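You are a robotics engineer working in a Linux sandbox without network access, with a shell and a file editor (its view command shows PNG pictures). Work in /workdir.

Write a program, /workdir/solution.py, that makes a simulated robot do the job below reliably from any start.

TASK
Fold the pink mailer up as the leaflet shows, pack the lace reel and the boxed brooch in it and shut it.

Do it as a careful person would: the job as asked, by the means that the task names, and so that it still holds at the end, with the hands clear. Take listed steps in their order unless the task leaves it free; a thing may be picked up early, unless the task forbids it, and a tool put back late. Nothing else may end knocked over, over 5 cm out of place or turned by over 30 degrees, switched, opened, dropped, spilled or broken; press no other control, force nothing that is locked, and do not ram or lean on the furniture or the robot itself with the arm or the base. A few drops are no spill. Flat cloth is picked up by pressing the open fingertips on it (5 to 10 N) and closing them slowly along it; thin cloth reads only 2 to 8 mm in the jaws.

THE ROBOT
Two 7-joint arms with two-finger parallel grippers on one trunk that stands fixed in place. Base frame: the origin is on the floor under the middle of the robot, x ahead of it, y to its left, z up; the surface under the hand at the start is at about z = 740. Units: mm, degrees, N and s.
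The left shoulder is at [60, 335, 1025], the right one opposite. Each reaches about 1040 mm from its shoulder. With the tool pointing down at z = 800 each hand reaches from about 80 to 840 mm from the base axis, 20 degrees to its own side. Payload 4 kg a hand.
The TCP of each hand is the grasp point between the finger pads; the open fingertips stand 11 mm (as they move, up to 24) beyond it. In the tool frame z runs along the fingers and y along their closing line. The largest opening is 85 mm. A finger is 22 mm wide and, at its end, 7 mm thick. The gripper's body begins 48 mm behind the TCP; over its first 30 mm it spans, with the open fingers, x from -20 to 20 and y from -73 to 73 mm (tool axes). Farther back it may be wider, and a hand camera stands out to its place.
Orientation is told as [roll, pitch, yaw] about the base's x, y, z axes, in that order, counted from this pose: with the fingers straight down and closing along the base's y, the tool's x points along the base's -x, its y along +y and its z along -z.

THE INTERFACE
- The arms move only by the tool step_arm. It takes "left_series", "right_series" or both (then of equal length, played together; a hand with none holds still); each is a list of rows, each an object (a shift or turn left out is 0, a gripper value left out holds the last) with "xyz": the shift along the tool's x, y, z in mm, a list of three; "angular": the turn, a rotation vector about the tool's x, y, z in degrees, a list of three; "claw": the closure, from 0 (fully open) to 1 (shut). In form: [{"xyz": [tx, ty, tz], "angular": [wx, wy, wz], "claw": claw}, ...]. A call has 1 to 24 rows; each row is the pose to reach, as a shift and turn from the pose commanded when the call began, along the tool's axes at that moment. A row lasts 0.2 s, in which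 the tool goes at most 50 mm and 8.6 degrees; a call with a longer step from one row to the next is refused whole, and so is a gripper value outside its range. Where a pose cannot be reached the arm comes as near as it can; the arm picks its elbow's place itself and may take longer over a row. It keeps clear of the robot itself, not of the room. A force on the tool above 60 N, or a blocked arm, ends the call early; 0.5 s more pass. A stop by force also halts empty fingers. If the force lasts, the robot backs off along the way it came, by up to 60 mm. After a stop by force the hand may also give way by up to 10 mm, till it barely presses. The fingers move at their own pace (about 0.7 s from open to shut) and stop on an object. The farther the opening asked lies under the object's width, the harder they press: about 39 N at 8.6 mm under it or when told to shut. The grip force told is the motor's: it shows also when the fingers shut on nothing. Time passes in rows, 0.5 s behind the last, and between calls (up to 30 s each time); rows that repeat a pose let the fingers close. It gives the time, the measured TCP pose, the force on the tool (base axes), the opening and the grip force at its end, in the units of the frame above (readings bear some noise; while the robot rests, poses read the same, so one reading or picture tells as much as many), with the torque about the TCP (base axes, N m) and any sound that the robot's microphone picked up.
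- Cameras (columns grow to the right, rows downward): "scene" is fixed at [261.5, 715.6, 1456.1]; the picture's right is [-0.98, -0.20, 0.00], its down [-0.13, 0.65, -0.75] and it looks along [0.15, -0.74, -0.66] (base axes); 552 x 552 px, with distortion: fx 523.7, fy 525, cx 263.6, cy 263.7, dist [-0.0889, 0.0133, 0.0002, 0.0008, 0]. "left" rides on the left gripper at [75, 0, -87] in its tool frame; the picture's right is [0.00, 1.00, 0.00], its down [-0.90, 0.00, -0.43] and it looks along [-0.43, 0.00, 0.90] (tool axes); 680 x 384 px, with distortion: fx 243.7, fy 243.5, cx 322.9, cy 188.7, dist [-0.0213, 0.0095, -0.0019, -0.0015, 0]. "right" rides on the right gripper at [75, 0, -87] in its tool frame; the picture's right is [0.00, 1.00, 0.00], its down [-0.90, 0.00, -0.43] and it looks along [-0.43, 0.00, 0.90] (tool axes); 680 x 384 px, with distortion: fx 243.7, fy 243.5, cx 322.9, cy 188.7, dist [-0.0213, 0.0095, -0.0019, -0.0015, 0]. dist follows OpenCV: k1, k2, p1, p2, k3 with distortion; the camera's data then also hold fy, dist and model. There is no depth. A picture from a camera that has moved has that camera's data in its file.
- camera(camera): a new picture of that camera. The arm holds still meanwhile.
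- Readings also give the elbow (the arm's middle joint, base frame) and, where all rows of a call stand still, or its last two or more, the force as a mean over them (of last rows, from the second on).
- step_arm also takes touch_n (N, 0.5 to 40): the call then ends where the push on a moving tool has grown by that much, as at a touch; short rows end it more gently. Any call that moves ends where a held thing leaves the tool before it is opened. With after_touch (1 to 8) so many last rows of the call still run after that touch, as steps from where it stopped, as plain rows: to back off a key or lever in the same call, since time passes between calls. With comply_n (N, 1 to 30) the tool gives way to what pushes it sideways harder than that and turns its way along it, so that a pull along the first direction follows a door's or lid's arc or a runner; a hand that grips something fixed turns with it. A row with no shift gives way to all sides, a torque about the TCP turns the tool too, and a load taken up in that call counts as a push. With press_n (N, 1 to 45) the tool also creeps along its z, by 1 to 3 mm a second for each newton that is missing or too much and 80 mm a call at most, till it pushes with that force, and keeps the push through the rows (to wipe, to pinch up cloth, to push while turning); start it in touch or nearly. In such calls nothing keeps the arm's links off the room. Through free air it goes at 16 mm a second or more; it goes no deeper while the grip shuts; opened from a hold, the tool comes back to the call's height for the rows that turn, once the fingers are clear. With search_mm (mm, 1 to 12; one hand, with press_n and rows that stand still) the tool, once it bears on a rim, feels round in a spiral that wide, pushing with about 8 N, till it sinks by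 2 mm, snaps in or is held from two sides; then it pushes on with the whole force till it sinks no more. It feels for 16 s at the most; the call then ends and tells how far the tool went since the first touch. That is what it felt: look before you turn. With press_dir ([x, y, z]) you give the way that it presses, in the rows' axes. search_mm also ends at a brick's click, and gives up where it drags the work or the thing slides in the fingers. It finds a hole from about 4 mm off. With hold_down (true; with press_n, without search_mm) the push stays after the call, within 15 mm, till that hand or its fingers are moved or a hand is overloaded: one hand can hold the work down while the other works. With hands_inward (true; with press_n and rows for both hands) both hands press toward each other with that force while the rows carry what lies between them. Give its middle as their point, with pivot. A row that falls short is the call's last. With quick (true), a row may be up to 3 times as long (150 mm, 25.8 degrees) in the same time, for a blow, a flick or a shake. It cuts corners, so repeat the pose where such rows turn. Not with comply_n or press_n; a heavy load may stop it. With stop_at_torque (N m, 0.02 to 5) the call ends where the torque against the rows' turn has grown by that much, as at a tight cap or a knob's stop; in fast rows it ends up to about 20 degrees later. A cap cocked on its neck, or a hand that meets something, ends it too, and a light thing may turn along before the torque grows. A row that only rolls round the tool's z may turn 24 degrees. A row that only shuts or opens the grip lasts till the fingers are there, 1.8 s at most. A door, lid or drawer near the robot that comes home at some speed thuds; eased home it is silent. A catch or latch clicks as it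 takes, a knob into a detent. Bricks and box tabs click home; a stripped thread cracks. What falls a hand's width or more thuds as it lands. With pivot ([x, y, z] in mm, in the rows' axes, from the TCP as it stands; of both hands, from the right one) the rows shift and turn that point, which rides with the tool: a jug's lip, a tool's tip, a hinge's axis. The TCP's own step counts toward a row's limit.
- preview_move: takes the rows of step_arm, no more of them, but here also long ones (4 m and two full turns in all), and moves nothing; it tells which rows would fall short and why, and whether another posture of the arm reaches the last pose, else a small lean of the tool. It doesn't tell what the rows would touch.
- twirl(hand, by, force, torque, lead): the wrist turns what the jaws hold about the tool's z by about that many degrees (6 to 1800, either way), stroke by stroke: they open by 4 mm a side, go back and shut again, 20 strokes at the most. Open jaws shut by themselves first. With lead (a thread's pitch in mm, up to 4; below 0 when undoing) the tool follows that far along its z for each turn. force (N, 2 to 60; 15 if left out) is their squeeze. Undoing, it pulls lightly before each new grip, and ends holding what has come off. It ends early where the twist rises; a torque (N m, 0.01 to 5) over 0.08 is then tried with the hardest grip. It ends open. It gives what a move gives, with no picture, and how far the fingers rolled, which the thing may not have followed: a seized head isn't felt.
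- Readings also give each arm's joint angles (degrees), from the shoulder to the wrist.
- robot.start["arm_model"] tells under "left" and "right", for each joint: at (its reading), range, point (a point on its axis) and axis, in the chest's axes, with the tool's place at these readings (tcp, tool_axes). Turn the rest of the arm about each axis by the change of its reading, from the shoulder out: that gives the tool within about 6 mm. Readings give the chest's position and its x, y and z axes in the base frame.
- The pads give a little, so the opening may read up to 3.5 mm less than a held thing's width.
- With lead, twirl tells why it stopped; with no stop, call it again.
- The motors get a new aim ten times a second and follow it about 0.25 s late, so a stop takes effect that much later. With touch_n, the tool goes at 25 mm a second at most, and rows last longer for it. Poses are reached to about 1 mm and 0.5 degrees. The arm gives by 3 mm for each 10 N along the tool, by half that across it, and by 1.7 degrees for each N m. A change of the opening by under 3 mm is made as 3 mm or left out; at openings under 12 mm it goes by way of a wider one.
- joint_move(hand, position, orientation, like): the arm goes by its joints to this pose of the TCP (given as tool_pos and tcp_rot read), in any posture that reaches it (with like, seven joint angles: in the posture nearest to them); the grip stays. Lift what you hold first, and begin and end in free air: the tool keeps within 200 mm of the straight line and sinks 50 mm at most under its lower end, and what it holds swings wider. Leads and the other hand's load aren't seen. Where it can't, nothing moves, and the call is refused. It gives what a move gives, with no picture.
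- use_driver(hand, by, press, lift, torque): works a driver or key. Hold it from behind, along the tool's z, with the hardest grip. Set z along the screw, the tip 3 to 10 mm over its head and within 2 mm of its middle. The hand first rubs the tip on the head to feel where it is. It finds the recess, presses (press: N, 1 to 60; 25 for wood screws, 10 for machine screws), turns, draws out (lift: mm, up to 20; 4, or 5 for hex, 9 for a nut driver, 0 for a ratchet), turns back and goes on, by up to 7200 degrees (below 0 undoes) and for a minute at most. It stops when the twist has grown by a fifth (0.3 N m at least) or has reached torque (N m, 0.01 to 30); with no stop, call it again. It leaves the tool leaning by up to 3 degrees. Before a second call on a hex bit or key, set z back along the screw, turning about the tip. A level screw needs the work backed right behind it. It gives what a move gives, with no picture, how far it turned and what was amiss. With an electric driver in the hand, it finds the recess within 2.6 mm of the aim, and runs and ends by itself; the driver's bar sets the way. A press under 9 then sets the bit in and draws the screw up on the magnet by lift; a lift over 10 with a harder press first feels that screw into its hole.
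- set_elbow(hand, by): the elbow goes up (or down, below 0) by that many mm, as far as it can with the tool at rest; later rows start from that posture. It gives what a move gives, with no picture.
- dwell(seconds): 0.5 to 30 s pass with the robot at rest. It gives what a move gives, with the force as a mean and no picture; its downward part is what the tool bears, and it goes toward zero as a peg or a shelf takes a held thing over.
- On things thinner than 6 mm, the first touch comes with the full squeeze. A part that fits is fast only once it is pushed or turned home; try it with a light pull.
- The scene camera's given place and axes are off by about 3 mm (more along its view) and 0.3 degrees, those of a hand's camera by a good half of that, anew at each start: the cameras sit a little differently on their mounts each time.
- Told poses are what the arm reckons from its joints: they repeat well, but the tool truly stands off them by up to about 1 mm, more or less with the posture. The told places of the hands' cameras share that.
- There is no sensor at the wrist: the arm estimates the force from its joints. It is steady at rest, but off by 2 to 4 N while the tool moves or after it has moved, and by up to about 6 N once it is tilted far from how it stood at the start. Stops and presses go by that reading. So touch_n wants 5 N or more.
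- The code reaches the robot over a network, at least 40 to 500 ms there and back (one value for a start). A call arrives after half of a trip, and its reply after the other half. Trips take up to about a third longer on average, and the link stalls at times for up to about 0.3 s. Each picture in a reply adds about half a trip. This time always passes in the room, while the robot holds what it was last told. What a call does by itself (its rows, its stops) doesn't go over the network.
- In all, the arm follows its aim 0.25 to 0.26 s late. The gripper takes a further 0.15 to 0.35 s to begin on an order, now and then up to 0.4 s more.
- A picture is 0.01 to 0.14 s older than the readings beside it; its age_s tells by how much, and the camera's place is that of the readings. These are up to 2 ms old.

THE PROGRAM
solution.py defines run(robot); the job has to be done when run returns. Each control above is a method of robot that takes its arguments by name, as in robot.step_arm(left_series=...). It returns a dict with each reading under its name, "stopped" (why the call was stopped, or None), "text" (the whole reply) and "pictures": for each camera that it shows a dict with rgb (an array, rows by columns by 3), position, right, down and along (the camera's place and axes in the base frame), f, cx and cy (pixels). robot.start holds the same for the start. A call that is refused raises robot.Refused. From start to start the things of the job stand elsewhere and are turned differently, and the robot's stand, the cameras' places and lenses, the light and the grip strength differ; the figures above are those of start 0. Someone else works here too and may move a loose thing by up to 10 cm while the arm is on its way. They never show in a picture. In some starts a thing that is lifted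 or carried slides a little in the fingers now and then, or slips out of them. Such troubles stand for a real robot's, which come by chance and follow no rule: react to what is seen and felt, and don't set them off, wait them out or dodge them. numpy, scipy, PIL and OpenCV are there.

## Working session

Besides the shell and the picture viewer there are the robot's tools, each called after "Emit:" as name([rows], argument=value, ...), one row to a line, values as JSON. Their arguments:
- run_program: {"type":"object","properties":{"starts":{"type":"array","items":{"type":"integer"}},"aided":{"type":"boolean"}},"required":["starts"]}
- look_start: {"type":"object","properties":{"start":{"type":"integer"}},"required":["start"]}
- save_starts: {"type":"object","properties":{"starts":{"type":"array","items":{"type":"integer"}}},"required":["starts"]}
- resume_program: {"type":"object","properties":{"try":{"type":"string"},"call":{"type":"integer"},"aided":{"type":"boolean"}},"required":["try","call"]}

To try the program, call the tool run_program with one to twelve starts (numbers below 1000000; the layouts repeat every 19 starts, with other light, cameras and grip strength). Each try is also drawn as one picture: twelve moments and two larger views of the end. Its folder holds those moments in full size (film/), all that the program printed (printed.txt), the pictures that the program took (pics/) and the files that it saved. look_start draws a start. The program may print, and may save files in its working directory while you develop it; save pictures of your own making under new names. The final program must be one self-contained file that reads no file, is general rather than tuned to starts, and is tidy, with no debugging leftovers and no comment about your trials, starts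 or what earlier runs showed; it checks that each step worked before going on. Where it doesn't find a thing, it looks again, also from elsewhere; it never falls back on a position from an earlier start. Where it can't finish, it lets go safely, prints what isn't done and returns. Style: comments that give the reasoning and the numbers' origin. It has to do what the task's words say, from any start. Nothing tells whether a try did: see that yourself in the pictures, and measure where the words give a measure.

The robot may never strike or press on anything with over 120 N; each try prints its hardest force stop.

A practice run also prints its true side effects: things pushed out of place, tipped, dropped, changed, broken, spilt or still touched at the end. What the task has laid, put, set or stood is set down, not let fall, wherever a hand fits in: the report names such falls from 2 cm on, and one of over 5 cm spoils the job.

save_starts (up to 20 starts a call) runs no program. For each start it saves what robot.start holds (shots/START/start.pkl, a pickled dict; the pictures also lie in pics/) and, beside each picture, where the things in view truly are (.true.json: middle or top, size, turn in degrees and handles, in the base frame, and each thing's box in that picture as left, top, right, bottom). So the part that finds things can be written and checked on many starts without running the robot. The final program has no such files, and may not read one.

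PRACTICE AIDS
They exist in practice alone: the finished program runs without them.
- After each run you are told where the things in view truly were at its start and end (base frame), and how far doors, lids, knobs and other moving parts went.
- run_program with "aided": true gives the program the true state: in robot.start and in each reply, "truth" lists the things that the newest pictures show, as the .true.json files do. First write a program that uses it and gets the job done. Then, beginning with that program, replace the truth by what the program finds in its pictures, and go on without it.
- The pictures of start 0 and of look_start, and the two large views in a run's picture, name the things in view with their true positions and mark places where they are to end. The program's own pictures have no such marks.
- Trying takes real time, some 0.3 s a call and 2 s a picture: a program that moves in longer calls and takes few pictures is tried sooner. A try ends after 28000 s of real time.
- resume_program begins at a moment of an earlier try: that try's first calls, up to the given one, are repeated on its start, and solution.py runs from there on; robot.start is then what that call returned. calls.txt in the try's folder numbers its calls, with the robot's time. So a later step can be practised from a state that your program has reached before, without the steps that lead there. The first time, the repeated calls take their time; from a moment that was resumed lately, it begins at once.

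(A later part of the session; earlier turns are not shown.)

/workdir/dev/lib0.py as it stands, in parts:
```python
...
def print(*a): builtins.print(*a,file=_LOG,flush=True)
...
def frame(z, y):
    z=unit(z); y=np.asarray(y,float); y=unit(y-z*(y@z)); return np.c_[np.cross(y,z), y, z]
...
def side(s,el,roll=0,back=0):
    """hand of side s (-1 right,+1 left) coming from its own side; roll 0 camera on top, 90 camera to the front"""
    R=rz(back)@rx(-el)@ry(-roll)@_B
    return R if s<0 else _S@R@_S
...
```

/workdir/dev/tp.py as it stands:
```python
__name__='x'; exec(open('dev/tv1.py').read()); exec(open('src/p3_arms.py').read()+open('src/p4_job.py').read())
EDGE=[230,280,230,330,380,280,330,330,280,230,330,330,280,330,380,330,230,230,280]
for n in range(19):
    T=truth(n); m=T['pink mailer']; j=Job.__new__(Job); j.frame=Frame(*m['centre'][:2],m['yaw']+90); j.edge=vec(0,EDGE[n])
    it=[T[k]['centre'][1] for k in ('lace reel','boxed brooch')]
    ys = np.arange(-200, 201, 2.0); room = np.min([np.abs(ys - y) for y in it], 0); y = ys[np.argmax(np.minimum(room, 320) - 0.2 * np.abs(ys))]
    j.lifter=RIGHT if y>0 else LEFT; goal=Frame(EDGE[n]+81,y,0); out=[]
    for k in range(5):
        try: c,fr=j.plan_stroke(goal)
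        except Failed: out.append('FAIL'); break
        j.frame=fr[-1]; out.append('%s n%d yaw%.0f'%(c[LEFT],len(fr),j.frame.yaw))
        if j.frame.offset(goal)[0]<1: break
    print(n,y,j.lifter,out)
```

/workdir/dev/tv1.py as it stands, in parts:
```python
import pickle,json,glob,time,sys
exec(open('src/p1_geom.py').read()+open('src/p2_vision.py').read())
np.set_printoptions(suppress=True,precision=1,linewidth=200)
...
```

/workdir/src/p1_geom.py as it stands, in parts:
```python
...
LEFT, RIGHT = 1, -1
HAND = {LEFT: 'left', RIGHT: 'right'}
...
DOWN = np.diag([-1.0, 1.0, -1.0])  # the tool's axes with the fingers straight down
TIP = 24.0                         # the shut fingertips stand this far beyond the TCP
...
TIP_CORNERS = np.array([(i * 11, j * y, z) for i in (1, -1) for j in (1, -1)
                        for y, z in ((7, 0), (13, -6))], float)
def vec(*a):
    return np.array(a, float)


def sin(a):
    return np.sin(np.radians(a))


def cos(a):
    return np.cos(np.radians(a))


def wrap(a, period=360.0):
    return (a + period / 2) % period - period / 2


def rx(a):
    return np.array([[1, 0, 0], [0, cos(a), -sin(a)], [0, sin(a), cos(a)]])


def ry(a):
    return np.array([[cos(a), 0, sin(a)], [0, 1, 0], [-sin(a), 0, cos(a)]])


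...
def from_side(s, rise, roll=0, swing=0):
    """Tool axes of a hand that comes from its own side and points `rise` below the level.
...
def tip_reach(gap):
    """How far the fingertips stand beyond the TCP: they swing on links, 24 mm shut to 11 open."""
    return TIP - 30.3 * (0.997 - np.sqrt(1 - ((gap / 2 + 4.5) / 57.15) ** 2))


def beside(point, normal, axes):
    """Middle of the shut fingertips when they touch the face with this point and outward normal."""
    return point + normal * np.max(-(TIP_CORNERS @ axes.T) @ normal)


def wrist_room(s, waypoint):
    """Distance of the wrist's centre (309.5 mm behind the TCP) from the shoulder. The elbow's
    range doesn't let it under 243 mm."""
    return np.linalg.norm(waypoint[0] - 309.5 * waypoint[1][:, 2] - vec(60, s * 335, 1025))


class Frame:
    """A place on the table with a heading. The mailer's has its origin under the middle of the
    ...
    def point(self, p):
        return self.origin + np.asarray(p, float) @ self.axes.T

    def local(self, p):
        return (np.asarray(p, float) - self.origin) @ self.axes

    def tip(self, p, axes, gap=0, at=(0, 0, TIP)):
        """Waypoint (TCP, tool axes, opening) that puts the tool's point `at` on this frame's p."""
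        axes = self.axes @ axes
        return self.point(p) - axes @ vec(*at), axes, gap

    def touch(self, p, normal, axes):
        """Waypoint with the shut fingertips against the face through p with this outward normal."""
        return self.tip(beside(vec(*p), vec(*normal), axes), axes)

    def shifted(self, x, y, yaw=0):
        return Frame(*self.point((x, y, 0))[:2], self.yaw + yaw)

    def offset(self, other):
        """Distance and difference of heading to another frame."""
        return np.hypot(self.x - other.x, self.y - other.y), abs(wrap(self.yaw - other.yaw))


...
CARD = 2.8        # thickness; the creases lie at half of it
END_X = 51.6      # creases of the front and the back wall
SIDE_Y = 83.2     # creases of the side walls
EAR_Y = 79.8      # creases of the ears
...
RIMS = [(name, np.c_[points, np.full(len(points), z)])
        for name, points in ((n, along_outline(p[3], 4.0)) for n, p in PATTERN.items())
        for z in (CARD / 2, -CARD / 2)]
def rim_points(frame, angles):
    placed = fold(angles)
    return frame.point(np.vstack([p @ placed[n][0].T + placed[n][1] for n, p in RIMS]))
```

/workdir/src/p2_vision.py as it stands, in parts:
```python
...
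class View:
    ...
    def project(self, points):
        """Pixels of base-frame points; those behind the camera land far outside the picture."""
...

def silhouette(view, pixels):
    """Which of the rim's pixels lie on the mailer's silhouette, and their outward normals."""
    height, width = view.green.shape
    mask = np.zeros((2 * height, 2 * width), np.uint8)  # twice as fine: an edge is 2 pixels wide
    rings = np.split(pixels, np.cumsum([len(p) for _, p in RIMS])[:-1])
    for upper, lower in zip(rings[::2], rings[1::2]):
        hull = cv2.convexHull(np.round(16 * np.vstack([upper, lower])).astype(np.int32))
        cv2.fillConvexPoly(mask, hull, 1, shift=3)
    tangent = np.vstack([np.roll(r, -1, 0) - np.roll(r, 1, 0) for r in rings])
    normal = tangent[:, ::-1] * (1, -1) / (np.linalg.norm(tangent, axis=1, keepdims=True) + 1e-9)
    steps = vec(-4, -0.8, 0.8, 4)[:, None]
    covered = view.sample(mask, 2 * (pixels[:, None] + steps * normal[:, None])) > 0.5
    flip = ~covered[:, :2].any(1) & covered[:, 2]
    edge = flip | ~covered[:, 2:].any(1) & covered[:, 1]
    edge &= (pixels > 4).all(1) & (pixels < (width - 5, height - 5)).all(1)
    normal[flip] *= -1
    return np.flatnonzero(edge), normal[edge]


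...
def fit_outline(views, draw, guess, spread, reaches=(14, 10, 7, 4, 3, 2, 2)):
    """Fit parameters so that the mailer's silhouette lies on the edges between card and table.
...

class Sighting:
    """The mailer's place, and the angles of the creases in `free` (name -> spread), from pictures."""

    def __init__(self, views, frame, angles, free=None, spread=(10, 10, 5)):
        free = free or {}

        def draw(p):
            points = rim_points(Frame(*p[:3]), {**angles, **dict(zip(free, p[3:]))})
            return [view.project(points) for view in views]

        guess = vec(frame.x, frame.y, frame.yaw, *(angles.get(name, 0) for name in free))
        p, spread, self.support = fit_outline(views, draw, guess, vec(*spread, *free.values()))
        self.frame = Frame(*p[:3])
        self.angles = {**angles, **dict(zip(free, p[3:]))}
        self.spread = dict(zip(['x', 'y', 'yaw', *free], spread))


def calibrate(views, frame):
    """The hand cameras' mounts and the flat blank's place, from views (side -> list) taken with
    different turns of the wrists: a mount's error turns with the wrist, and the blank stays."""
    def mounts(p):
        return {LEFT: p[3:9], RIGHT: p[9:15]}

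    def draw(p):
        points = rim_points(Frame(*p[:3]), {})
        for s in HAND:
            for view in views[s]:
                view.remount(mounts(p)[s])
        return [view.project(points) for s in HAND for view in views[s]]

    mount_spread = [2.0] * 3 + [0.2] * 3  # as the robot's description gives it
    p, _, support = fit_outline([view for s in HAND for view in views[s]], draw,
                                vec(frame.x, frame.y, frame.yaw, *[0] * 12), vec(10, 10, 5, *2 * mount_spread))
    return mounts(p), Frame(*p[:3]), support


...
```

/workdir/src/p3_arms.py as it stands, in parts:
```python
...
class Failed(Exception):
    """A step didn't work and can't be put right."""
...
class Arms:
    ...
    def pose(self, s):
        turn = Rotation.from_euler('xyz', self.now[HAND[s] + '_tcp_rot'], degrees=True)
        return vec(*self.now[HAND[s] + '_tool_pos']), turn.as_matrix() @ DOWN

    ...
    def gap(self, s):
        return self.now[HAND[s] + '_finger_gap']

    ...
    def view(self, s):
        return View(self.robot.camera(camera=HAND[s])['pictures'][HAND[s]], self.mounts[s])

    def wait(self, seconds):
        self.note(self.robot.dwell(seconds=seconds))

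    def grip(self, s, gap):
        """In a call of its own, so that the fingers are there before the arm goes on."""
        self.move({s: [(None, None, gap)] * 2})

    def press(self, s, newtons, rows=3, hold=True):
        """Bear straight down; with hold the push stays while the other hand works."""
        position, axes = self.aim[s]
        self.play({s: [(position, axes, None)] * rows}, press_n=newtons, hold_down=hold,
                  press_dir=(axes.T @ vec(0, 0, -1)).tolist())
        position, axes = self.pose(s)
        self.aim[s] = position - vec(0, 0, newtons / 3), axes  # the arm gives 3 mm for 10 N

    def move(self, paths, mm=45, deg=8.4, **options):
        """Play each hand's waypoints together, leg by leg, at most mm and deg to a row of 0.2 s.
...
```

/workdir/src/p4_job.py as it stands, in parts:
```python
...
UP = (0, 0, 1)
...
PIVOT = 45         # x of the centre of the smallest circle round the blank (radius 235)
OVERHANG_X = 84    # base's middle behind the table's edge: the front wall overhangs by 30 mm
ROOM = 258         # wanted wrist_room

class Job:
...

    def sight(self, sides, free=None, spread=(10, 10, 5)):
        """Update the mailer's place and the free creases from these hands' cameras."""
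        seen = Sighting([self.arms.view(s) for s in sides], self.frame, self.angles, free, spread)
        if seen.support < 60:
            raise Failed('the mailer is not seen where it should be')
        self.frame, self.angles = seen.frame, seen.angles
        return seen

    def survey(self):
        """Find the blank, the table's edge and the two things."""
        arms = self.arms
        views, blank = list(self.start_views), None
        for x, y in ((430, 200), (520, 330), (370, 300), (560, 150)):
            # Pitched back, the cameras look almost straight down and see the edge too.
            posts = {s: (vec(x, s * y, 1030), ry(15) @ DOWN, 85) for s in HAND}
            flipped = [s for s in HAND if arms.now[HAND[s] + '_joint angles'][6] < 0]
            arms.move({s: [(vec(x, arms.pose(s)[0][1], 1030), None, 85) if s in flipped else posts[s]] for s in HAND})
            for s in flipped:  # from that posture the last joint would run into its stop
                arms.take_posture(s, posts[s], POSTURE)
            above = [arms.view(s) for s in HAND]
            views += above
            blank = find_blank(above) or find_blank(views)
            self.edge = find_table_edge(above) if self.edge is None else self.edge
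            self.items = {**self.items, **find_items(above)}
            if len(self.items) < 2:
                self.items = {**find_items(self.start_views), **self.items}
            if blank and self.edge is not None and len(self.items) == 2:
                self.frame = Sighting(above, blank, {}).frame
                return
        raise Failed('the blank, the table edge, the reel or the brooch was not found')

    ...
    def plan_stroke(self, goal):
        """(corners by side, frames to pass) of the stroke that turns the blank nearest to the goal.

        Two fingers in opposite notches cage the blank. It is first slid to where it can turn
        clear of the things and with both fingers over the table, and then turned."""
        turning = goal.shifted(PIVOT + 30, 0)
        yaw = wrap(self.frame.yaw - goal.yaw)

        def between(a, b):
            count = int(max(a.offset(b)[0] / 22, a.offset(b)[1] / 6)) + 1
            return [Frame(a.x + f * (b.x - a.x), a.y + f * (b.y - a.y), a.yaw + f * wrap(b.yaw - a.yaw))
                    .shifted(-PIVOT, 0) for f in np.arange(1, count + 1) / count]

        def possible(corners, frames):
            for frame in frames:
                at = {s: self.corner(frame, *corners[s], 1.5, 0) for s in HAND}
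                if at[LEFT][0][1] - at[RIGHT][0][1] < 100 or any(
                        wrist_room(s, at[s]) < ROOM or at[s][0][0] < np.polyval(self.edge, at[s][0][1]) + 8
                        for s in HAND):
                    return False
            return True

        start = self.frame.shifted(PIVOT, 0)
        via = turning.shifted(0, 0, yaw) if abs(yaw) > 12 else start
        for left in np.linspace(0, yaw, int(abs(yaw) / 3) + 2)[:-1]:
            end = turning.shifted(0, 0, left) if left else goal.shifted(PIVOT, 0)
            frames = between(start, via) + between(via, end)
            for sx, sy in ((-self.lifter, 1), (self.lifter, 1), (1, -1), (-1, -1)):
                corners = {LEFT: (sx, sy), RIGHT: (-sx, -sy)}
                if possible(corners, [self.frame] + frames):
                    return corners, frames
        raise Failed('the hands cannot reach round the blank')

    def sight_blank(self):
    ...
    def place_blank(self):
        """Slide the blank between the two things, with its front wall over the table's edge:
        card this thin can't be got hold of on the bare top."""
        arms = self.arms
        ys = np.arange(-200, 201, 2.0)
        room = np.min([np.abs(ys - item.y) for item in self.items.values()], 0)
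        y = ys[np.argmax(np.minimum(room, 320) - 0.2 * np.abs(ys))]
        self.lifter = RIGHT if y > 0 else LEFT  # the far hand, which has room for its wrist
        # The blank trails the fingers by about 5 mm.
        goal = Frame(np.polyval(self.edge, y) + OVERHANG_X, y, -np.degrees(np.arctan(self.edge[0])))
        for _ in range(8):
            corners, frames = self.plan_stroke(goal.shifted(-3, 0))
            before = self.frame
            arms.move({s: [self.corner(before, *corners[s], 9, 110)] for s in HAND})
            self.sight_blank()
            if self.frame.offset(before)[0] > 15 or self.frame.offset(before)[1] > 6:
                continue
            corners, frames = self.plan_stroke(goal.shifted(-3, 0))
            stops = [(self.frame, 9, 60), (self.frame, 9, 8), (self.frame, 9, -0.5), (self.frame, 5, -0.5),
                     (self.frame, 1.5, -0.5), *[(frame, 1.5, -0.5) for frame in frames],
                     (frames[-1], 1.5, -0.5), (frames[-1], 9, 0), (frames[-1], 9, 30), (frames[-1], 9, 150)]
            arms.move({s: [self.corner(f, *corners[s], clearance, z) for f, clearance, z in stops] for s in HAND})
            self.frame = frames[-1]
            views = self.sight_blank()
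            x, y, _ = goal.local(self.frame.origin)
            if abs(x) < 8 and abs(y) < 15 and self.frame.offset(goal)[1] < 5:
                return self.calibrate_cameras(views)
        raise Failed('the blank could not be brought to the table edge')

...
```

View /workdir/v/t.png

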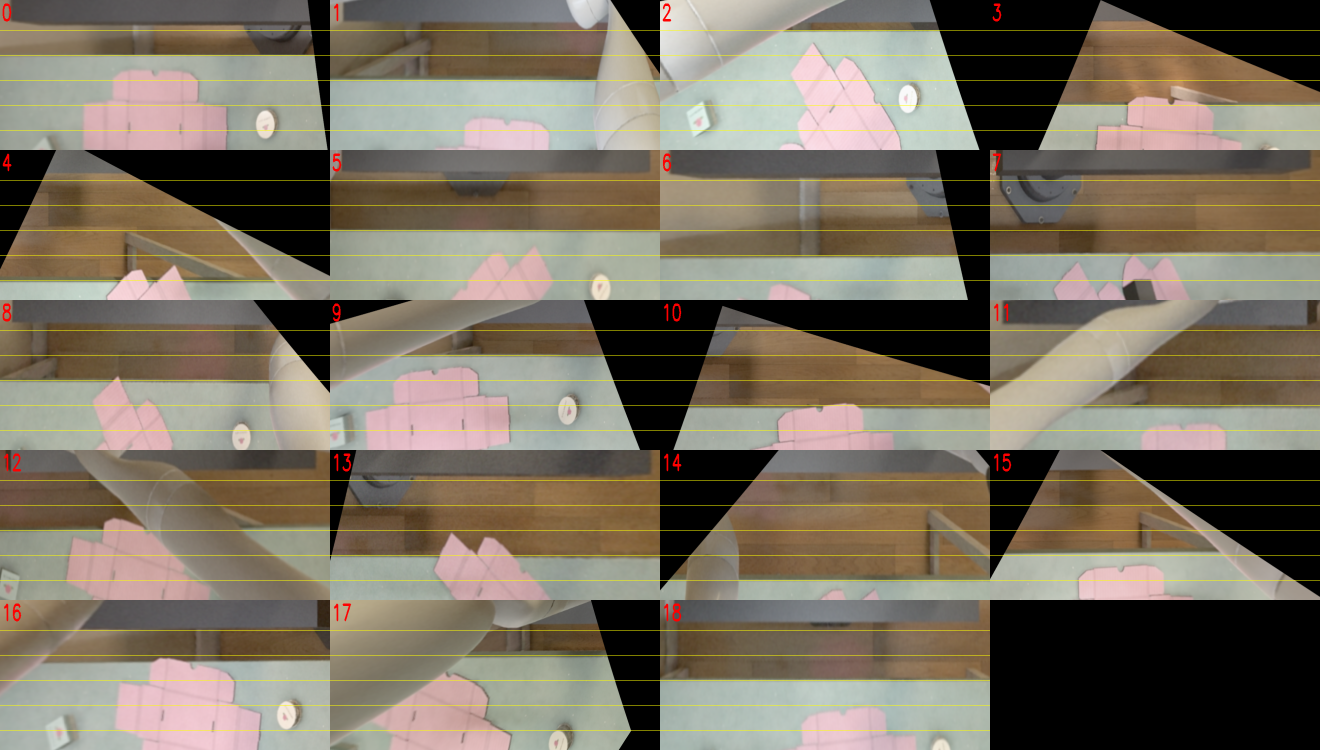

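```bash
cd /workdir && python - <<'E'
exec(open('src/p1_geom.py').read())
np.set_printoptions(suppress=True,precision=1,linewidth=200)
s=1
for name,sx,R,T in (('back',1,from_side(s,28,0,-16),((10,40),(35,39),(60,37),(85,35),(100,34),(110,34),(125,33),(130,33),(150,32),(165,32))),('front',-1,from_side(s,28,0,10),((10,40),(35,39),(60,37),(85,35),(100,34),(110,34),(125,33),(130,33),(150,32),(165,32))),('wing',1,from_side(s,10,0,-16),((10,44),(35,43),(60,41),(85,38),(110,37),(130,36),(140,35),(150,35),(165,35),(172,35)))):
    out=[]
    for a,r in T:
        u=vec(-sx*sin(a),s*cos(a),0); n=vec(sx*cos(a),s*sin(a),0)
        C=TIP_CORNERS@R.T; c=C[np.argmin(C@n)]
        t=r*u+1.4*n-c
        out.append('%d:%.1f(%.0f,%.0f)'%(a,t@u,t[0],t[1]))
    print(name,*out)
E
for r in 045 047 049 051; do cut -c1-200 runs/${r}_start0/log.txt | grep -v "^  " | awk '{print}' | head -40 | sed -E 's/\[[0-9. -]+\] -?[0-9.]+ //' | cut -c1-190 | tail -n +1 | head -$([ $r = 047 ] && echo 30 || echo 0); done
```

```text
back 10:31.0(10,33) 35:34.6(-9,36) 60:27.9(-19,23) 85:30.3(-29,11) 100:27.6(-28,2) 110:40.6(-41,-7) 125:37.9(-36,-15) 130:37.3(-34,-17) 150:41.4(-30,-31) 165:38.8(-22,-34)
front 10:39.9(-7,42) 35:33.4(8,35) 60:35.0(25,26) 85:29.6(29,11) 100:41.0(42,-1) 110:40.0(40,-6) 125:37.2(36,-14) 130:36.5(34,-16) 150:40.5(30,-29) 165:37.6(22,-33)
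wing 10:37.6(8,40) 35:35.0(-10,36) 60:29.1(-21,21) 85:32.1(-32,8) 110:43.8(-43,-11) 130:41.6(-36,-22) 140:39.7(-31,-26) 150:38.7(-26,-30) 165:45.1(-22,-41) 172:43.9(-18,-42)
hold t=127 F[ 0.   6.6 20.7] e[0. 0. 0.] [430.0, -19.0, 741.0] -90.0 0 bw=90 fw=90 lfe=89 liw=85 low=90 lwt=95 rfe=-42 riw=1 row=1 rwt=1
released t=130 F[-1.2  3.9  3.5] e[ 1.  -1.8 -7. ] [430.0, -19.0, 742.0] -90.0 0 bw=90 fw=90 lfe=89 liw=85 low=90 lwt=95 rfe=-42 riw=1 row=1 rwt=1
35 t=132 F[1.3 1.1 2.9] e[0.3 0.2 0.7] [429.0, -20.0, 742.0] -90.0 0 bw=90 fw=90 lfe=89 liw=85 low=90 lwt=95 rbe=30 rfe=-42 riw=1 row=1 rwt=1
in t=134 F[-2.9  1.   2. ] e[-0.5  0.4  0.3] [429.0, -20.0, 742.0] -90.0 0 bw=89 fw=90 lfe=89 liw=85 low=90 lwt=95 rbe=163 rfe=-42 riw=1 row=1 rwt=1
out t=137 F[-0.6  1.1  3.7] e[-0.1 -0.7 -0.2] [429.0, -20.0, 742.0] -90.0 0 bw=89 fw=90 lfe=89 liw=85 low=90 lwt=95 rbe=85 rfe=-42 riw=1 row=1 rwt=1
35 t=139 F[ 2.8 -7.6  5.6] e[ 5.3 -5.1  0.1] [430.0, -18.0, 742.0] -90.0 1 bw=89 fw=90 lfe=90 liw=85 low=90 lwt=95 rbe=85 rfe=31 riw=1 row=1 rwt=1
in t=142 F[0.3 2.6 3.5] e[ 0.   0.5 -0.2] [430.0, -18.0, 742.0] -90.0 1 bw=89 fw=90 lfe=89 liw=85 low=90 lwt=95 rbe=96 rfe=161 riw=1 row=1 rwt=1
out t=144 F[-2.2  4.7  3. ] e[ 0.  -0.2  0.1] [430.0, -19.0, 742.0] -90.0 0 bw=89 fw=90 lfe=89 liw=85 low=90 lwt=95 rbe=85 rfe=84 riw=1 row=1 rwt=1
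rolled t=146 F[-0.5  1.6  3.6] e[-0.1 -0.2 -1. ] [428.0, -16.0, 755.0] -90.0 9 bw=89 fw=90 lfe=89 liw=85 low=90 lwt=95 rbe=85 rfe=84 riw=1 row=-1
under t=147 F[-0.9  0.   3.5] e[ 0.3  0.4 -0.5] [428.0, -16.0, 755.0] -90.0 9 bw=89 fw=90 lfe=89 liw=85 low=90 lwt=95 rbe=85 rfe=84 riw=1 row=-1
down t=151 F[-0.7  0.   3.8] e[ 0.1 -0.2 -0.1] [429.0, -20.0, 742.0] -90.0 0 bw=89 fw=90 lfe=89 liw=85 low=90 lwt=95 rbe=85 rfe=84 riw=5 row=10 rwt=6
25 t=152 F[-0.8  1.4  2.4] e[-0.2 -0.2 -0.1] [429.0, -20.0, 742.0] -90.0 0 bw=89 fw=90 lfe=89 liw=85 low=90 lwt=95 rbe=85 rfe=84 riw=7 row=20 rwt=8
55 t=154 F[-2.4  1.3  2.5] e[ 0.7 -0.8 -0.5] [429.0, -20.0, 742.0] -90.0 0 bw=89 fw=90 lfe=90 liw=85 low=90 lwt=95 rbe=86 rfe=86 riw=6 row=53 rwt=6
85 t=156 F[-0.9  1.4  2.6] e[ 0.2 -0.7 -0.4] [429.0, -20.0, 742.0] -90.0 0 bw=89 fw=90 lfe=89 liw=85 low=90 lwt=95 rbe=89 rfe=89 riw=5 row=84 rwt=6
112 t=158 F[-0.6 -1.3  5.5] e[ 0.7 -1.7  0.8] [429.0, -20.0, 742.0] -90.0 0 bw=89 fw=90 lfe=89 liw=85 low=90 lwt=95 rbe=90 rfe=90 riw=10 row=90 rwt=50
125 t=159 F[-1.1  1.1  3.7] e[0.1 0.1 0.2] [429.0, -20.0, 742.0] -90.0 0 bw=89 fw=90 lfe=89 liw=85 low=90 lwt=95 rbe=90 rfe=90 riw=9 row=90 rwt=89
rest t=162 F[-0.6  1.4  3.1] e[ 0.2 -0.5 -1. ] [429.0, -21.0, 742.0] -90.0 0 bw=89 fw=90 lbe=89 lfe=89 liw=85 low=90 lwt=95 rbe=90 rfe=86 riw=2 row=47 rwt=45
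w2b t=168 F[0.5 0.5 4.2] e[-0.6 -0.5 -0.2] [429.0, -21.0, 742.0] -90.0 0 bw=89 fw=90 lbe=89 lfe=89 liw=85 low=90 lwt=95 rbe=89 rfe=89 riw=3 row=89 rwt=61
over t=170 F[-1.1 -1.2  4.3] e[0.4 0.8 2.5] [429.0, -21.0, 742.0] -90.0 0 bw=89 fw=90 lbe=89 lfe=89 liw=85 low=90 lwt=95 rbe=90 rfe=90 riw=47 row=90 rwt=99
shut t=173 F[-1.2 -0.9  8.4] e[ 0.  -2.4  2.7] [429.0, -23.0, 742.0] -90.0 0 bw=89 fw=90 lbe=89 lfe=89 liw=85 low=90 lwt=95 rbe=90 rfe=90 riw=110 row=90 rwt=70
 t=173.0 l p[378.8  29.5 798.2] e[ 0.5 -3.1 -0.6] F[ 0.6  1.7 20.8] g2.9/34 | r p[ 417.8 -103.4  788.9] e[ 0.  -2.4  2.7] F[-1.2 -0.9  8.4] g9.1/39
free t=176 F[-1.6  0.   1.8] e[-0.1  0.2 -0.1] [429.0, -23.0, 742.0] -90.0 0 bw=89 fw=90 lbe=89 lfe=89 liw=85 low=90 lwt=95 rbe=90 rfe=90 riw=102 row=90 rwt=78
press t=180 F[-1.9  1.8 12.5] e[0. 0. 0.] [429.0, -23.0, 741.0] -90.0 0 bw=89 fw=90 lbe=89 lfe=89 liw=85 low=90 lwt=95 rbe=89 rfe=89 riw=85 row=90 rwt=95
```

```bash
cd /workdir && python - <<'E'
s=open('src/p2_vision.py').read()
old=s[s.index('def silhouette('):s.index('    tangent = np.vstack')]
new='''def rings_of(pixels):
    return np.split(pixels, np.cumsum([len(p) for _, p in RIMS])[:-1])


def cover(view, pixels, scale):
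    """Mask of what the mailer with these rim pixels covers, at this scale of the picture."""
    mask = np.zeros([int(scale * n) for n in view.green.shape], np.uint8)
    rings = rings_of(pixels)
    for upper, lower in zip(rings[::2], rings[1::2]):
        hull = cv2.convexHull(np.round(8 * scale * np.vstack([upper, lower])).astype(np.int32))
        cv2.fillConvexPoly(mask, hull, 1, shift=3)
    return mask


def silhouette(view, pixels):
    """Which of the rim's pixels lie on the mailer's silhouette, and their outward normals."""
    height, width = view.green.shape
    mask, rings = cover(view, pixels, 2), rings_of(pixels)  # twice as fine: an edge is 2 pixels wide
'''
s=s.replace(old,new)
old=s[s.index('class Sighting:'):s.index('def calibrate(')]
new='''def fit_area(views, draw, guess, spread):
    """Rough fit from far off: step each parameter while the mailer covers more card and less table."""
    evidence = [1.0 * view.pink - view.table for view in views]

    def score(p):  # a step of one spread has to win 30 pixels
        covered = sum(e[cover(view, pixels, 1) > 0].sum() for e, view, pixels in zip(evidence, views, draw(p)))
        return covered - 30 * np.abs((p - guess) / spread).sum()

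    p, best = guess, score(guess)
    for size in (4, 2, 1, 0.5):
        before = -np.inf
        while best > before:
            before = best
            for step in size * np.diag(spread):
                best, p = max((best, p), *((score(q), q) for q in (p + step, p - step)), key=lambda c: c[0])
    return p


class Sighting:
    """The mailer's place, and the angles of the creases in `free` (name -> spread), from pictures."""

    def __init__(self, views, frame, angles, free=None):
        free = free or {}

        def draw(p):
            points = rim_points(Frame(*p[:3]), {**angles, **dict(zip(free, p[3:]))})
            return [view.project(points) for view in views]

        spread = vec(6, 6, 3, *free.values())
        rough = fit_area(views, draw, vec(frame.x, frame.y, frame.yaw, *(angles.get(n, 0) for n in free)), spread)
        p, spread, self.support = fit_outline(views, draw, rough, spread)
        self.frame = Frame(*p[:3])
        self.angles = {**angles, **dict(zip(free, p[3:]))}
        self.spread = dict(zip(['x', 'y', 'yaw', *free], spread))


'''
s=s.replace(old,new)
open('src/p2_vision.py','w').write(s)

s=open('src/p1_geom.py').read()
s=s.replace('''    def touch(self, p, normal, axes):
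        """Waypoint with the shut fingertips against the face through p with this outward normal."""
        return self.tip(beside(vec(*p), vec(*normal), axes), axes)
''','''    def touch(self, p, normal, axes, off=0.0):
        """Waypoint with the shut fingertips' middle abreast of p, and their nearest corner `off`
        in front of the plane through p with this normal."""
        normal = vec(*normal)
        return self.tip(vec(*p) + normal * (off + np.max(-(TIP_CORNERS @ axes.T) @ normal)), axes)
''')
old=s[s.index('def beside('):s.index('def wrist_room(')]
s=s.replace(old,'')
s=s.replace('''The elbow's
    range doesn't let it under 243 mm."""''','''The elbow's
    range keeps it between 243 and 735 mm."""''')
open('src/p1_geom.py','w').write(s)

s=open('src/p4_job.py').read()
s=s.replace("ROOM = 258         # wanted wrist_room","ROOM = (258, 705)  # wanted range of wrist_room")
old=s[s.index('    def sight('):s.index('    def survey(')]
new='''    def sight(self, sides, free=None):
        """Update the mailer's place and the free creases from these hands' cameras."""
        seen = Sighting([self.arms.view(s) for s in sides], self.frame, self.angles, free)
        if seen.support < 40:
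            raise Failed('the mailer is not seen where it should be')
        self.frame, self.angles = seen.frame, seen.angles
        return seen

'''
s=s.replace(old,new)
s=s.replace("for x, y in ((430, 200), (520, 330), (370, 300), (560, 150)):","for x, y in ((400, 200), (520, 330), (340, 300), (560, 150)):")
s=s.replace("ry(15) @ DOWN, 85)","ry(18) @ DOWN, 85)")
s=s.replace('''                if at[LEFT][0][1] - at[RIGHT][0][1] < 100 or any(
                        wrist_room(s, at[s]) < ROOM or at[s][0][0] < np.polyval(self.edge, at[s][0][1]) + 8
                        for s in HAND):
                    return False
''','''                if at[LEFT][0][1] - at[RIGHT][0][1] < 70 or not all(  # the arms must not cross
                        ROOM[0] < wrist_room(s, at[s]) < ROOM[1]
                        and at[s][0][0] > np.polyval(self.edge, at[s][0][1]) + 8 for s in HAND):
                    return False
''')
s=s.replace("(frames[-1], 9, 150)]","(frames[-1], 9, 120)]")
open('src/p4_job.py','w').write(s)
E
python dev/tp.py
```

```text
0 -4.0 1 ['(-1, 1) n5 yaw0']
1 -26.0 1 ['(-1, 1) n7 yaw0']
2 -54.0 1 ['(-1, 1) n14 yaw0']
3 36.0 -1 ['(1, 1) n3 yaw0']
4 -154.0 1 ['(1, 1) n10 yaw0']
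5 4.0 -1 ['(1, 1) n11 yaw0']
6 -46.0 1 ['(-1, 1) n8 yaw0']
7 -106.0 1 ['(1, -1) n8 yaw94', '(1, 1) n17 yaw0']
8 -88.0 1 ['(-1, 1) n13 yaw0']
9 -90.0 1 ['(-1, 1) n6 yaw0']
10 -42.0 1 ['(-1, 1) n4 yaw0']
11 72.0 -1 ['(1, 1) n5 yaw0']
12 -118.0 1 ['(-1, 1) n5 yaw0']
13 -64.0 1 ['(-1, 1) n9 yaw0']
14 18.0 -1 ['(1, 1) n9 yaw0']
15 -136.0 1 ['(-1, 1) n5 yaw0']
16 30.0 -1 ['(1, 1) n4 yaw0']
17 -114.0 1 ['(-1, 1) n7 yaw0']
18 0.0 1 ['(-1, 1) n7 yaw0']
```

```bash
cd /workdir && python - <<'E'
s=open('src/p4_job.py').read()
old=s[s.index("        turning = goal.shifted(PIVOT + 30, 0)"):s.index("        def between(a, b):")]
s=s.replace(old,"""        yaw = wrap(self.frame.yaw - goal.yaw)
        # The blank's circle and half a thing's diagonal make 275 mm.
        places = [place for place in (Frame(np.polyval(self.edge, goal.y) + 160, goal.y + y, goal.yaw) for y in (0, 35, -35))
                  if place.y == goal.y or all(place.offset(item)[0] > 275 for item in self.items.values())]

""")
old=s[s.index("        start = self.frame.shifted(PIVOT, 0)"):s.index("        raise Failed('the hands cannot reach round")]
s=s.replace(old,"""        start = self.frame.shifted(PIVOT, 0)
        for left in np.linspace(0, yaw, int(abs(yaw) / 3) + 2)[:-1]:
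            for place in places:
                via = place.shifted(0, 0, yaw) if abs(yaw) > 12 else start
                end = place.shifted(0, 0, left) if left else goal.shifted(PIVOT, 0)
                frames = between(start, via) + between(via, end)
                for sx, sy in ((-self.lifter, 1), (self.lifter, 1), (1, -1), (-1, -1)):
                    corners = {LEFT: (sx, sy), RIGHT: (-sx, -sy)}
                    if possible(corners, [self.frame] + frames):
                        return corners, frames
""")
open('src/p4_job.py','w').write(s)
s=open('dev/tp.py').read()
s=s.replace("230,280,230,330","230,280,180,330").replace("    it=[","    j.items={k:Frame(*T[k]['centre'][:2],0) for k in ('lace reel','boxed brooch')}\n    it=[").replace("EDGE[n]+81","EDGE[n]+(81 if n!=2 else 138)")
open('dev/tp.py','w').write(s)
E
python dev/tp.py | sed -n '3p;8p'
cat > src/p5_fold.py <<'E'

    # -- The back wall and the front wall -----------------------------------------------------------

    def lifting(self, x, z, lean):
        """Waypoint of the lifter's shut fingers, with the tips' edge that faces the card at x, z.
        They lean back, so that the card's edge rests on them, and stay clear of its thumb notch."""
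        return self.frame.tip((x, self.lifter * 26, z), ry(-lean) @ DOWN, at=(-11, 0, TIP))

    def holding(self, x, y, z, swing=8):
        """Waypoint of the other hand's shut fingers, z above the table and y to their own side."""
        s = -self.lifter
        return self.frame.touch((x, s * y, z), UP, from_side(s, 52, 90, swing))

    def crease_back(self):
        """Hold the back wall down, swing the base up by the overhanging edge, and tip the blank
        back on its base: the back wall and the lid then stand off the table."""
        arms, lifter, holder = self.arms, self.lifter, -self.lifter
        reach = END_X + 113.5  # from the back crease to the front edge

        def under_edge(angle, lean):  # 20 mm deep, and 3 mm into the card so that it grips
            x = END_X - reach * cos(angle) + 20 * sin(lean) / cos(lean) + 3
            return self.lifting(x, reach * sin(angle) - 20, lean)

        def on_face(angle, lean):
            return self.lifting(END_X - 146 * cos(angle) - CARD / 2 * sin(angle), 146 * sin(angle), lean)

        def on_top(angle, radius=140):
            place = (END_X + 4 - radius * cos(angle), lifter * 26, radius * sin(angle) + 4)
            return self.frame.tip(place, DOWN, at=(11, 0, TIP))

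        arms.move({holder: [self.holding(88, y, z, 50) for y, z in ((60, 60), (10, 25), (10, 5))],
                   lifter: [self.lifting(x, z, 12) for x, z in ((-128, 50), (-122, 25), (-119, -20))]})
        arms.press(holder, 20)
        arms.move({lifter: [under_edge(*stop) for stop in ((0, 12), (4, 12), (10, 12), (20, 14), (32, 18))]}, mm=25)
        arms.move({lifter: [under_edge(45, 22), *(on_face(angle, 24) for angle in (60, 75, 88, 96, 96, 96, 96)),
                            on_face(80, 20), on_face(62, 16), on_face(45, 12), self.lifting(-75, 165, 0)]})
        arms.move({holder: [self.holding(88, 40, 35, 50), self.holding(60, 150, 130)],
                   lifter: [self.lifting(-75, 165, 0), on_top(70, 165)]})
        arms.move({lifter: [*(on_top(angle) for angle in (56, 42, 28, 14, 3)), self.lifting(-60, 130, 0)]})
        self.angles['back'] = 40
        return self.sight(HAND, {'back': 10, 'lid': 5, 'front': 5}).angles['back'] > 22

    def fold_front(self):
        """Hold the base down and bend the front wall far over. Its ears land on the side walls and
        are bent outward, which takes about 17 N."""
        arms, lifter, holder = self.arms, self.lifter, -self.lifter

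        def under_edge(angle):
            return self.lifting(-END_X - 62 * cos(angle) + 9, 62 * sin(angle) - 20, 12)

        def on_face(angle, rise=80, radius=52, deeper=0):
            place = vec(-END_X - radius * cos(angle), lifter * 26, CARD / 2 + radius * sin(angle) - deeper)
            return self.frame.touch(place, (-sin(angle), 0, -cos(angle)), ry(-8) @ from_side(lifter, rise, 90), CARD / 2)

        arms.move({holder: [self.holding(24, y, z) for y, z in ((60, 60), (15, 25), (15, 5))],
                   lifter: [self.lifting(x, z, 12) for x, z in ((-120, 60), (-122, 20), (-119, -20))]})
        arms.press(holder, 30)
        arms.move({lifter: [under_edge(angle) for angle in (0, 0, 8, 16, 26, 38, 50)]}, mm=20)
        arms.move({lifter: [on_face(65, 90, 44), on_face(80, 88, 48), on_face(100, 85, 50), on_face(120),
                            on_face(140, 78, deeper=2)]}, mm=25)
        arms.move({lifter: [on_face(152, 78, deeper=8), on_face(160, 78, deeper=10)]}, mm=6)
        arms.wait(3)
        arms.move({lifter: [*(on_face(angle) for angle in (150, 130, 110, 90, 70)),
                            self.frame.tip((-85, lifter * 26, 90), from_side(lifter, 80, 90)),
                            self.frame.tip((-20, lifter * 130, 140), from_side(lifter, 60, 45), 50)]})
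        self.angles.update({'front': 92, ('front ear', LEFT): -42, ('front ear', RIGHT): -42})
        return self.sight([lifter], {'front': 15, 'back': 10}).angles['front'] > 70

    def pinched(self, s):
        """Shut the jaws, and tell whether one thickness of card is between them."""
        self.arms.move({s: [(None, None, 0)] * 5})
        return 1.5 < self.arms.gap(s) < 5

    def hold_back_wall(self):
        """Slide the open jaws over the back wall's flat ear, raise the wall and pinch it. That hand
        then holds the mailer, and keeps the wall square, which the side wall needs to roll over."""
        arms, s, holder = self.arms, self.lifter, -self.lifter

        def astride(angle, x, y, gap):
            axes = ry(90 - angle) @ from_side(s, 21)
            return self.frame.tip((END_X + x, s * y, 32), axes, gap, at=(0, 0, tip_reach(gap)))

        arms.move({s: [self.frame.tip((20, s * 150, 120), from_side(s, 45, 15), 50),
                       self.frame.tip((76, s * 170, 90), from_side(s, 30, -18), 50), astride(70, 28, 150, 50)],
                   holder: [self.holding(20, 18, 14), self.holding(-24, 30, 12), self.holding(-24, 30, 4)]})
        arms.press(holder, 20)
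        arms.move({s: [astride(70, 28, 90, 50)]})
        arms.move({s: [astride(74, 5, 88, 50), astride(80, -12, 76, 50), astride(90, -21, 66, 50)]}, mm=15)
        arms.move({s: [astride(90, -14, 64, 34), astride(90, -6, 64, 18), astride(90, 0, 64, 0)]})
        if not self.pinched(s):
            arms.grip(s, 50)
            arms.move({s: [astride(90, 0, 150, 50)]})
            self.sight([s], {'back': 10})
            return False
        arms.move({holder: [self.holding(-22, 60, 60), self.side_post(holder)]})
        self.angles['back'] = 90
        return True

    def move_in(self):
        """Drag the mailer from the edge to where both wrists have room to come from the sides."""
        arms, s, old = self.arms, self.lifter, self.frame
        self.frame = Frame(max(np.polyval(self.edge, old.y) + 120, 430), old.y, 0)
        position, axes = arms.pose(s)
        end = self.frame.point(old.local(position)), self.frame.axes @ old.axes.T @ axes
        arms.move({s: [(position + vec(0, 0, 1.5), axes, 0), (end[0] + vec(0, 0, 1.5), end[1], 0), (*end, 0)],
                   -s: [(None, None, 0), self.side_post(-s)]}, mm=30)
        arms.press(s, 20)
        self.sight([-s], {'front': 10, 'lid': 5})
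        return 1.5 < arms.gap(s) < 5

    # -- Ears and side walls ------------------------------------------------------------------------

    def side_post(self, s):
        """Waypoint from which this hand's camera sees the whole mailer."""
        return self.frame.tip((-10, s * 215, 100), from_side(s, 40, 0, -8))

    def swing_flap(self, s, end, crease_y, z, axes, peak, start_x=84, longer=0, hold=0):
        """Carry a flap of the wall at this end (+1 back, -1 front) round its upright crease with the
        shut fingers, and go out the same way: farther out, its tip would catch on the pads."""
        arms = self.arms

        def at(x, y, higher=0):
            return self.frame.tip((end * x, s * y, z + higher), axes)

        def behind(angle):
            radius = longer + np.interp(angle, (10, 85, 110, 165), (35, 30, 39, 39))
            place = (end * (END_X + 1 - radius * sin(angle)), s * (crease_y + radius * cos(angle)), z)
            return self.frame.touch(place, (end * cos(angle), s * sin(angle), 0), axes, CARD / 2)

        angles = [angle for angle in (10, 35, 60, 85, 110, 130, 150) if angle < peak] + [peak]
        arms.move({s: [at(start_x, 150, 11), at(start_x - 2, 112), *map(behind, angles)]}, mm=30)
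        if hold:
            arms.wait(hold)
        arms.move({s: [*(behind(angle) for angle in angles[:3:-1] + [100]), at(21, crease_y + 26), at(21, 145, 8)]}, mm=30)

    def fold_ears(self, s):
        """The ears are pushed at their feet: higher up, the push would tip their wall."""
        arms = self.arms
        for name, end, swing, start_x in (('back ear', 1, -16, 84), ('front ear', -1, 10, 112)):
            if self.angles.get((name, s), 0) < 60:
                self.swing_flap(s, end, EAR_Y, 14, from_side(s, 28, 0, swing), 165, start_x)
                self.angles[name, s] = 84
        # Until the first side wall is up, the front wall isn't held and has sunk back a little.
        stops = ((-84, 130), (-84, 66), (-66, 66), (-60, 66), (-60, 66), (-74, 66), (-74, 150)) if s != self.lifter else ()
        arms.move({s: [*(self.frame.tip((x, s * y, 42), from_side(s, 28)) for x, y in stops), self.side_post(s)]})
        seen = self.sight([s], {('back ear', s): 15, ('front ear', s): 15, 'front': 5})
        return min(seen.angles['back ear', s], seen.angles['front ear', s]) >= 60

    def raise_side(self, s):
        """The holder tips the mailer so that a finger gets under the side flap. The finger raises
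        it till the outer wall lies on the ears, and goes on to break the crease at the wall's top."""
        arms, holder = self.arms, -s

        def at(y, z, rise):
            return self.frame.tip((-22, s * y, z), from_side(s, rise))

        def behind(angle, radius, rise, slope):
            """At this angle and radius about the foot crease, against card of this slope."""
            place = (-22, s * (SIDE_Y + radius * cos(angle)), CARD / 2 + radius * sin(angle))
            return self.frame.touch(place, (0, s * sin(slope), -cos(slope)), from_side(s, rise), CARD / 2)

        # It tips about the other side's wall if that stands, else about the ear that lies there.
        far, tilt = (SIDE_Y, 10) if self.angles.get(('outer', holder), 0) else (120, 9)
        position, axes = arms.pose(holder)
        pivot, turn = self.frame.point((0, holder * far, 0)), self.frame.axes @ rx(s * tilt) @ self.frame.axes.T
        tipped = pivot + turn @ (position + vec(0, 0, 2) - pivot), turn @ axes, 0
        arms.move({s: [at(236, 70, 36), at(228, 26, 33)], holder: [tipped]}, deg=3)
        arms.move({s: [at(194, 12, 33)]})
        arms.move({holder: [(position - vec(0, 0, 5), axes, 0)]}, deg=3)
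        arms.press(holder, 20)
        arms.move({s: [behind(*stop) for stop in ((25, 101, 30, 40), (40, 99, 28, 60), (55, 97, 30, 80),
                                                  (70, 95, 35, 95), (85, 93, 40, 110), (100, 91, 45, 130),
                                                  (112, 88, 50, 150), (120, 80, 60, 170), (125, 70, 65, 190))]}, mm=20)
        arms.move({s: [at(55, 85, 60), at(90, 95, 50), at(140, 90, 42), self.side_post(s)]})
        self.angles.update({('outer', s): 47, ('top', s): 45})
        seen = self.sight([s], {('outer', s): 10, ('top', s): 10, ('inner', s): 5})
        return seen.angles['outer', s] > 25 and seen.angles['top', s] > 20

    def roll_side(self, s):
        """One open finger raises the outer wall again, the other rolls the inner wall over the
        ears; then the jaws shut on the double wall, and a push on its top sends the tab home."""
        arms, leaning = self.arms, ry(-15) @ DOWN  # the lean keeps the hand off the lid

        def outer_finger(y, z, rise, gap):
            axes = ry(-15) @ from_side(s, rise, 90)
            return self.frame.tip((-5, s * y, z), axes, gap, at=(0, s * gap / 2, tip_reach(gap)))

        def above(x, y, z, gap=0):
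            return self.frame.tip((x, s * y, z), leaning, gap)

        arms.move({s: [outer_finger(205, 50, 38, 50)]})
        arms.move({s: [outer_finger(y, z, 38, 50) for y, z in ((195, 38), (165, 42), (135, 46), (110, 47), (86, 46))]}, mm=30)
        arms.move({s: [outer_finger(85.5, *stop) for stop in ((44, 60, 50), (38, 75, 45), (32, 90, 40), (27, 90, 34))]}, mm=20)
        arms.move({s: [outer_finger(85, 25, 90, 22)] * 2 + [above(-5, 80, 23)] * 5}, mm=20)
        rolled = 6 < arms.gap(s) < 13  # outer wall, ear and inner wall
        clicks = arms.clicks
        arms.move({s: [above(-5, 78, 23, 30)] * 3 + [above(-25, 78, 90, 30)]})
        if rolled:
            arms.move({s: [above(-10, 78, 95)] * 2 + [above(0, 74, 71)]})
            for newtons in (14, 22):
                if arms.clicks == clicks or newtons == 14:
                    arms.press(s, newtons, rows=8, hold=False)
            arms.move({s: [above(-10, 76, 100)]})
        self.angles.update({('outer', s): 90, ('top', s): 90, ('inner', s): 90})
        return rolled and arms.clicks > clicks

    def change_hands(self):
        """The free hand pinches the front wall, and the other lets go of the back wall."""
        arms, s = self.arms, -self.lifter

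        def astride(y, z):
            return self.frame.tip((-END_X - 1, s * y, z), from_side(s, 60), 35)

        arms.move({s: [self.frame.tip((-30, s * 75, 125), from_side(s, 70, 45), 35), astride(64, 80), astride(40, 38)]})
        if not self.pinched(s):
            arms.grip(s, 35)
            arms.move({s: [astride(64, 90), self.side_post(s)]})
            self.sight([s], {'front': 10})
            return False
        arms.press(s, 20)
        arms.move({-s: [(arms.pose(-s)[0], None, 30)] * 4})
        arms.move({-s: [self.frame.tip((54, -s * 150, 38), from_side(-s, 21), 30), self.side_post(-s)]})
        self.sight([-s], {('front ear', -s): 10})
        return True
E
```

```text
2 -54.0 1 ['(-1, 1) n15 yaw0']
7 -106.0 1 ['(1, -1) n10 yaw85', '(1, 1) n17 yaw0']
```

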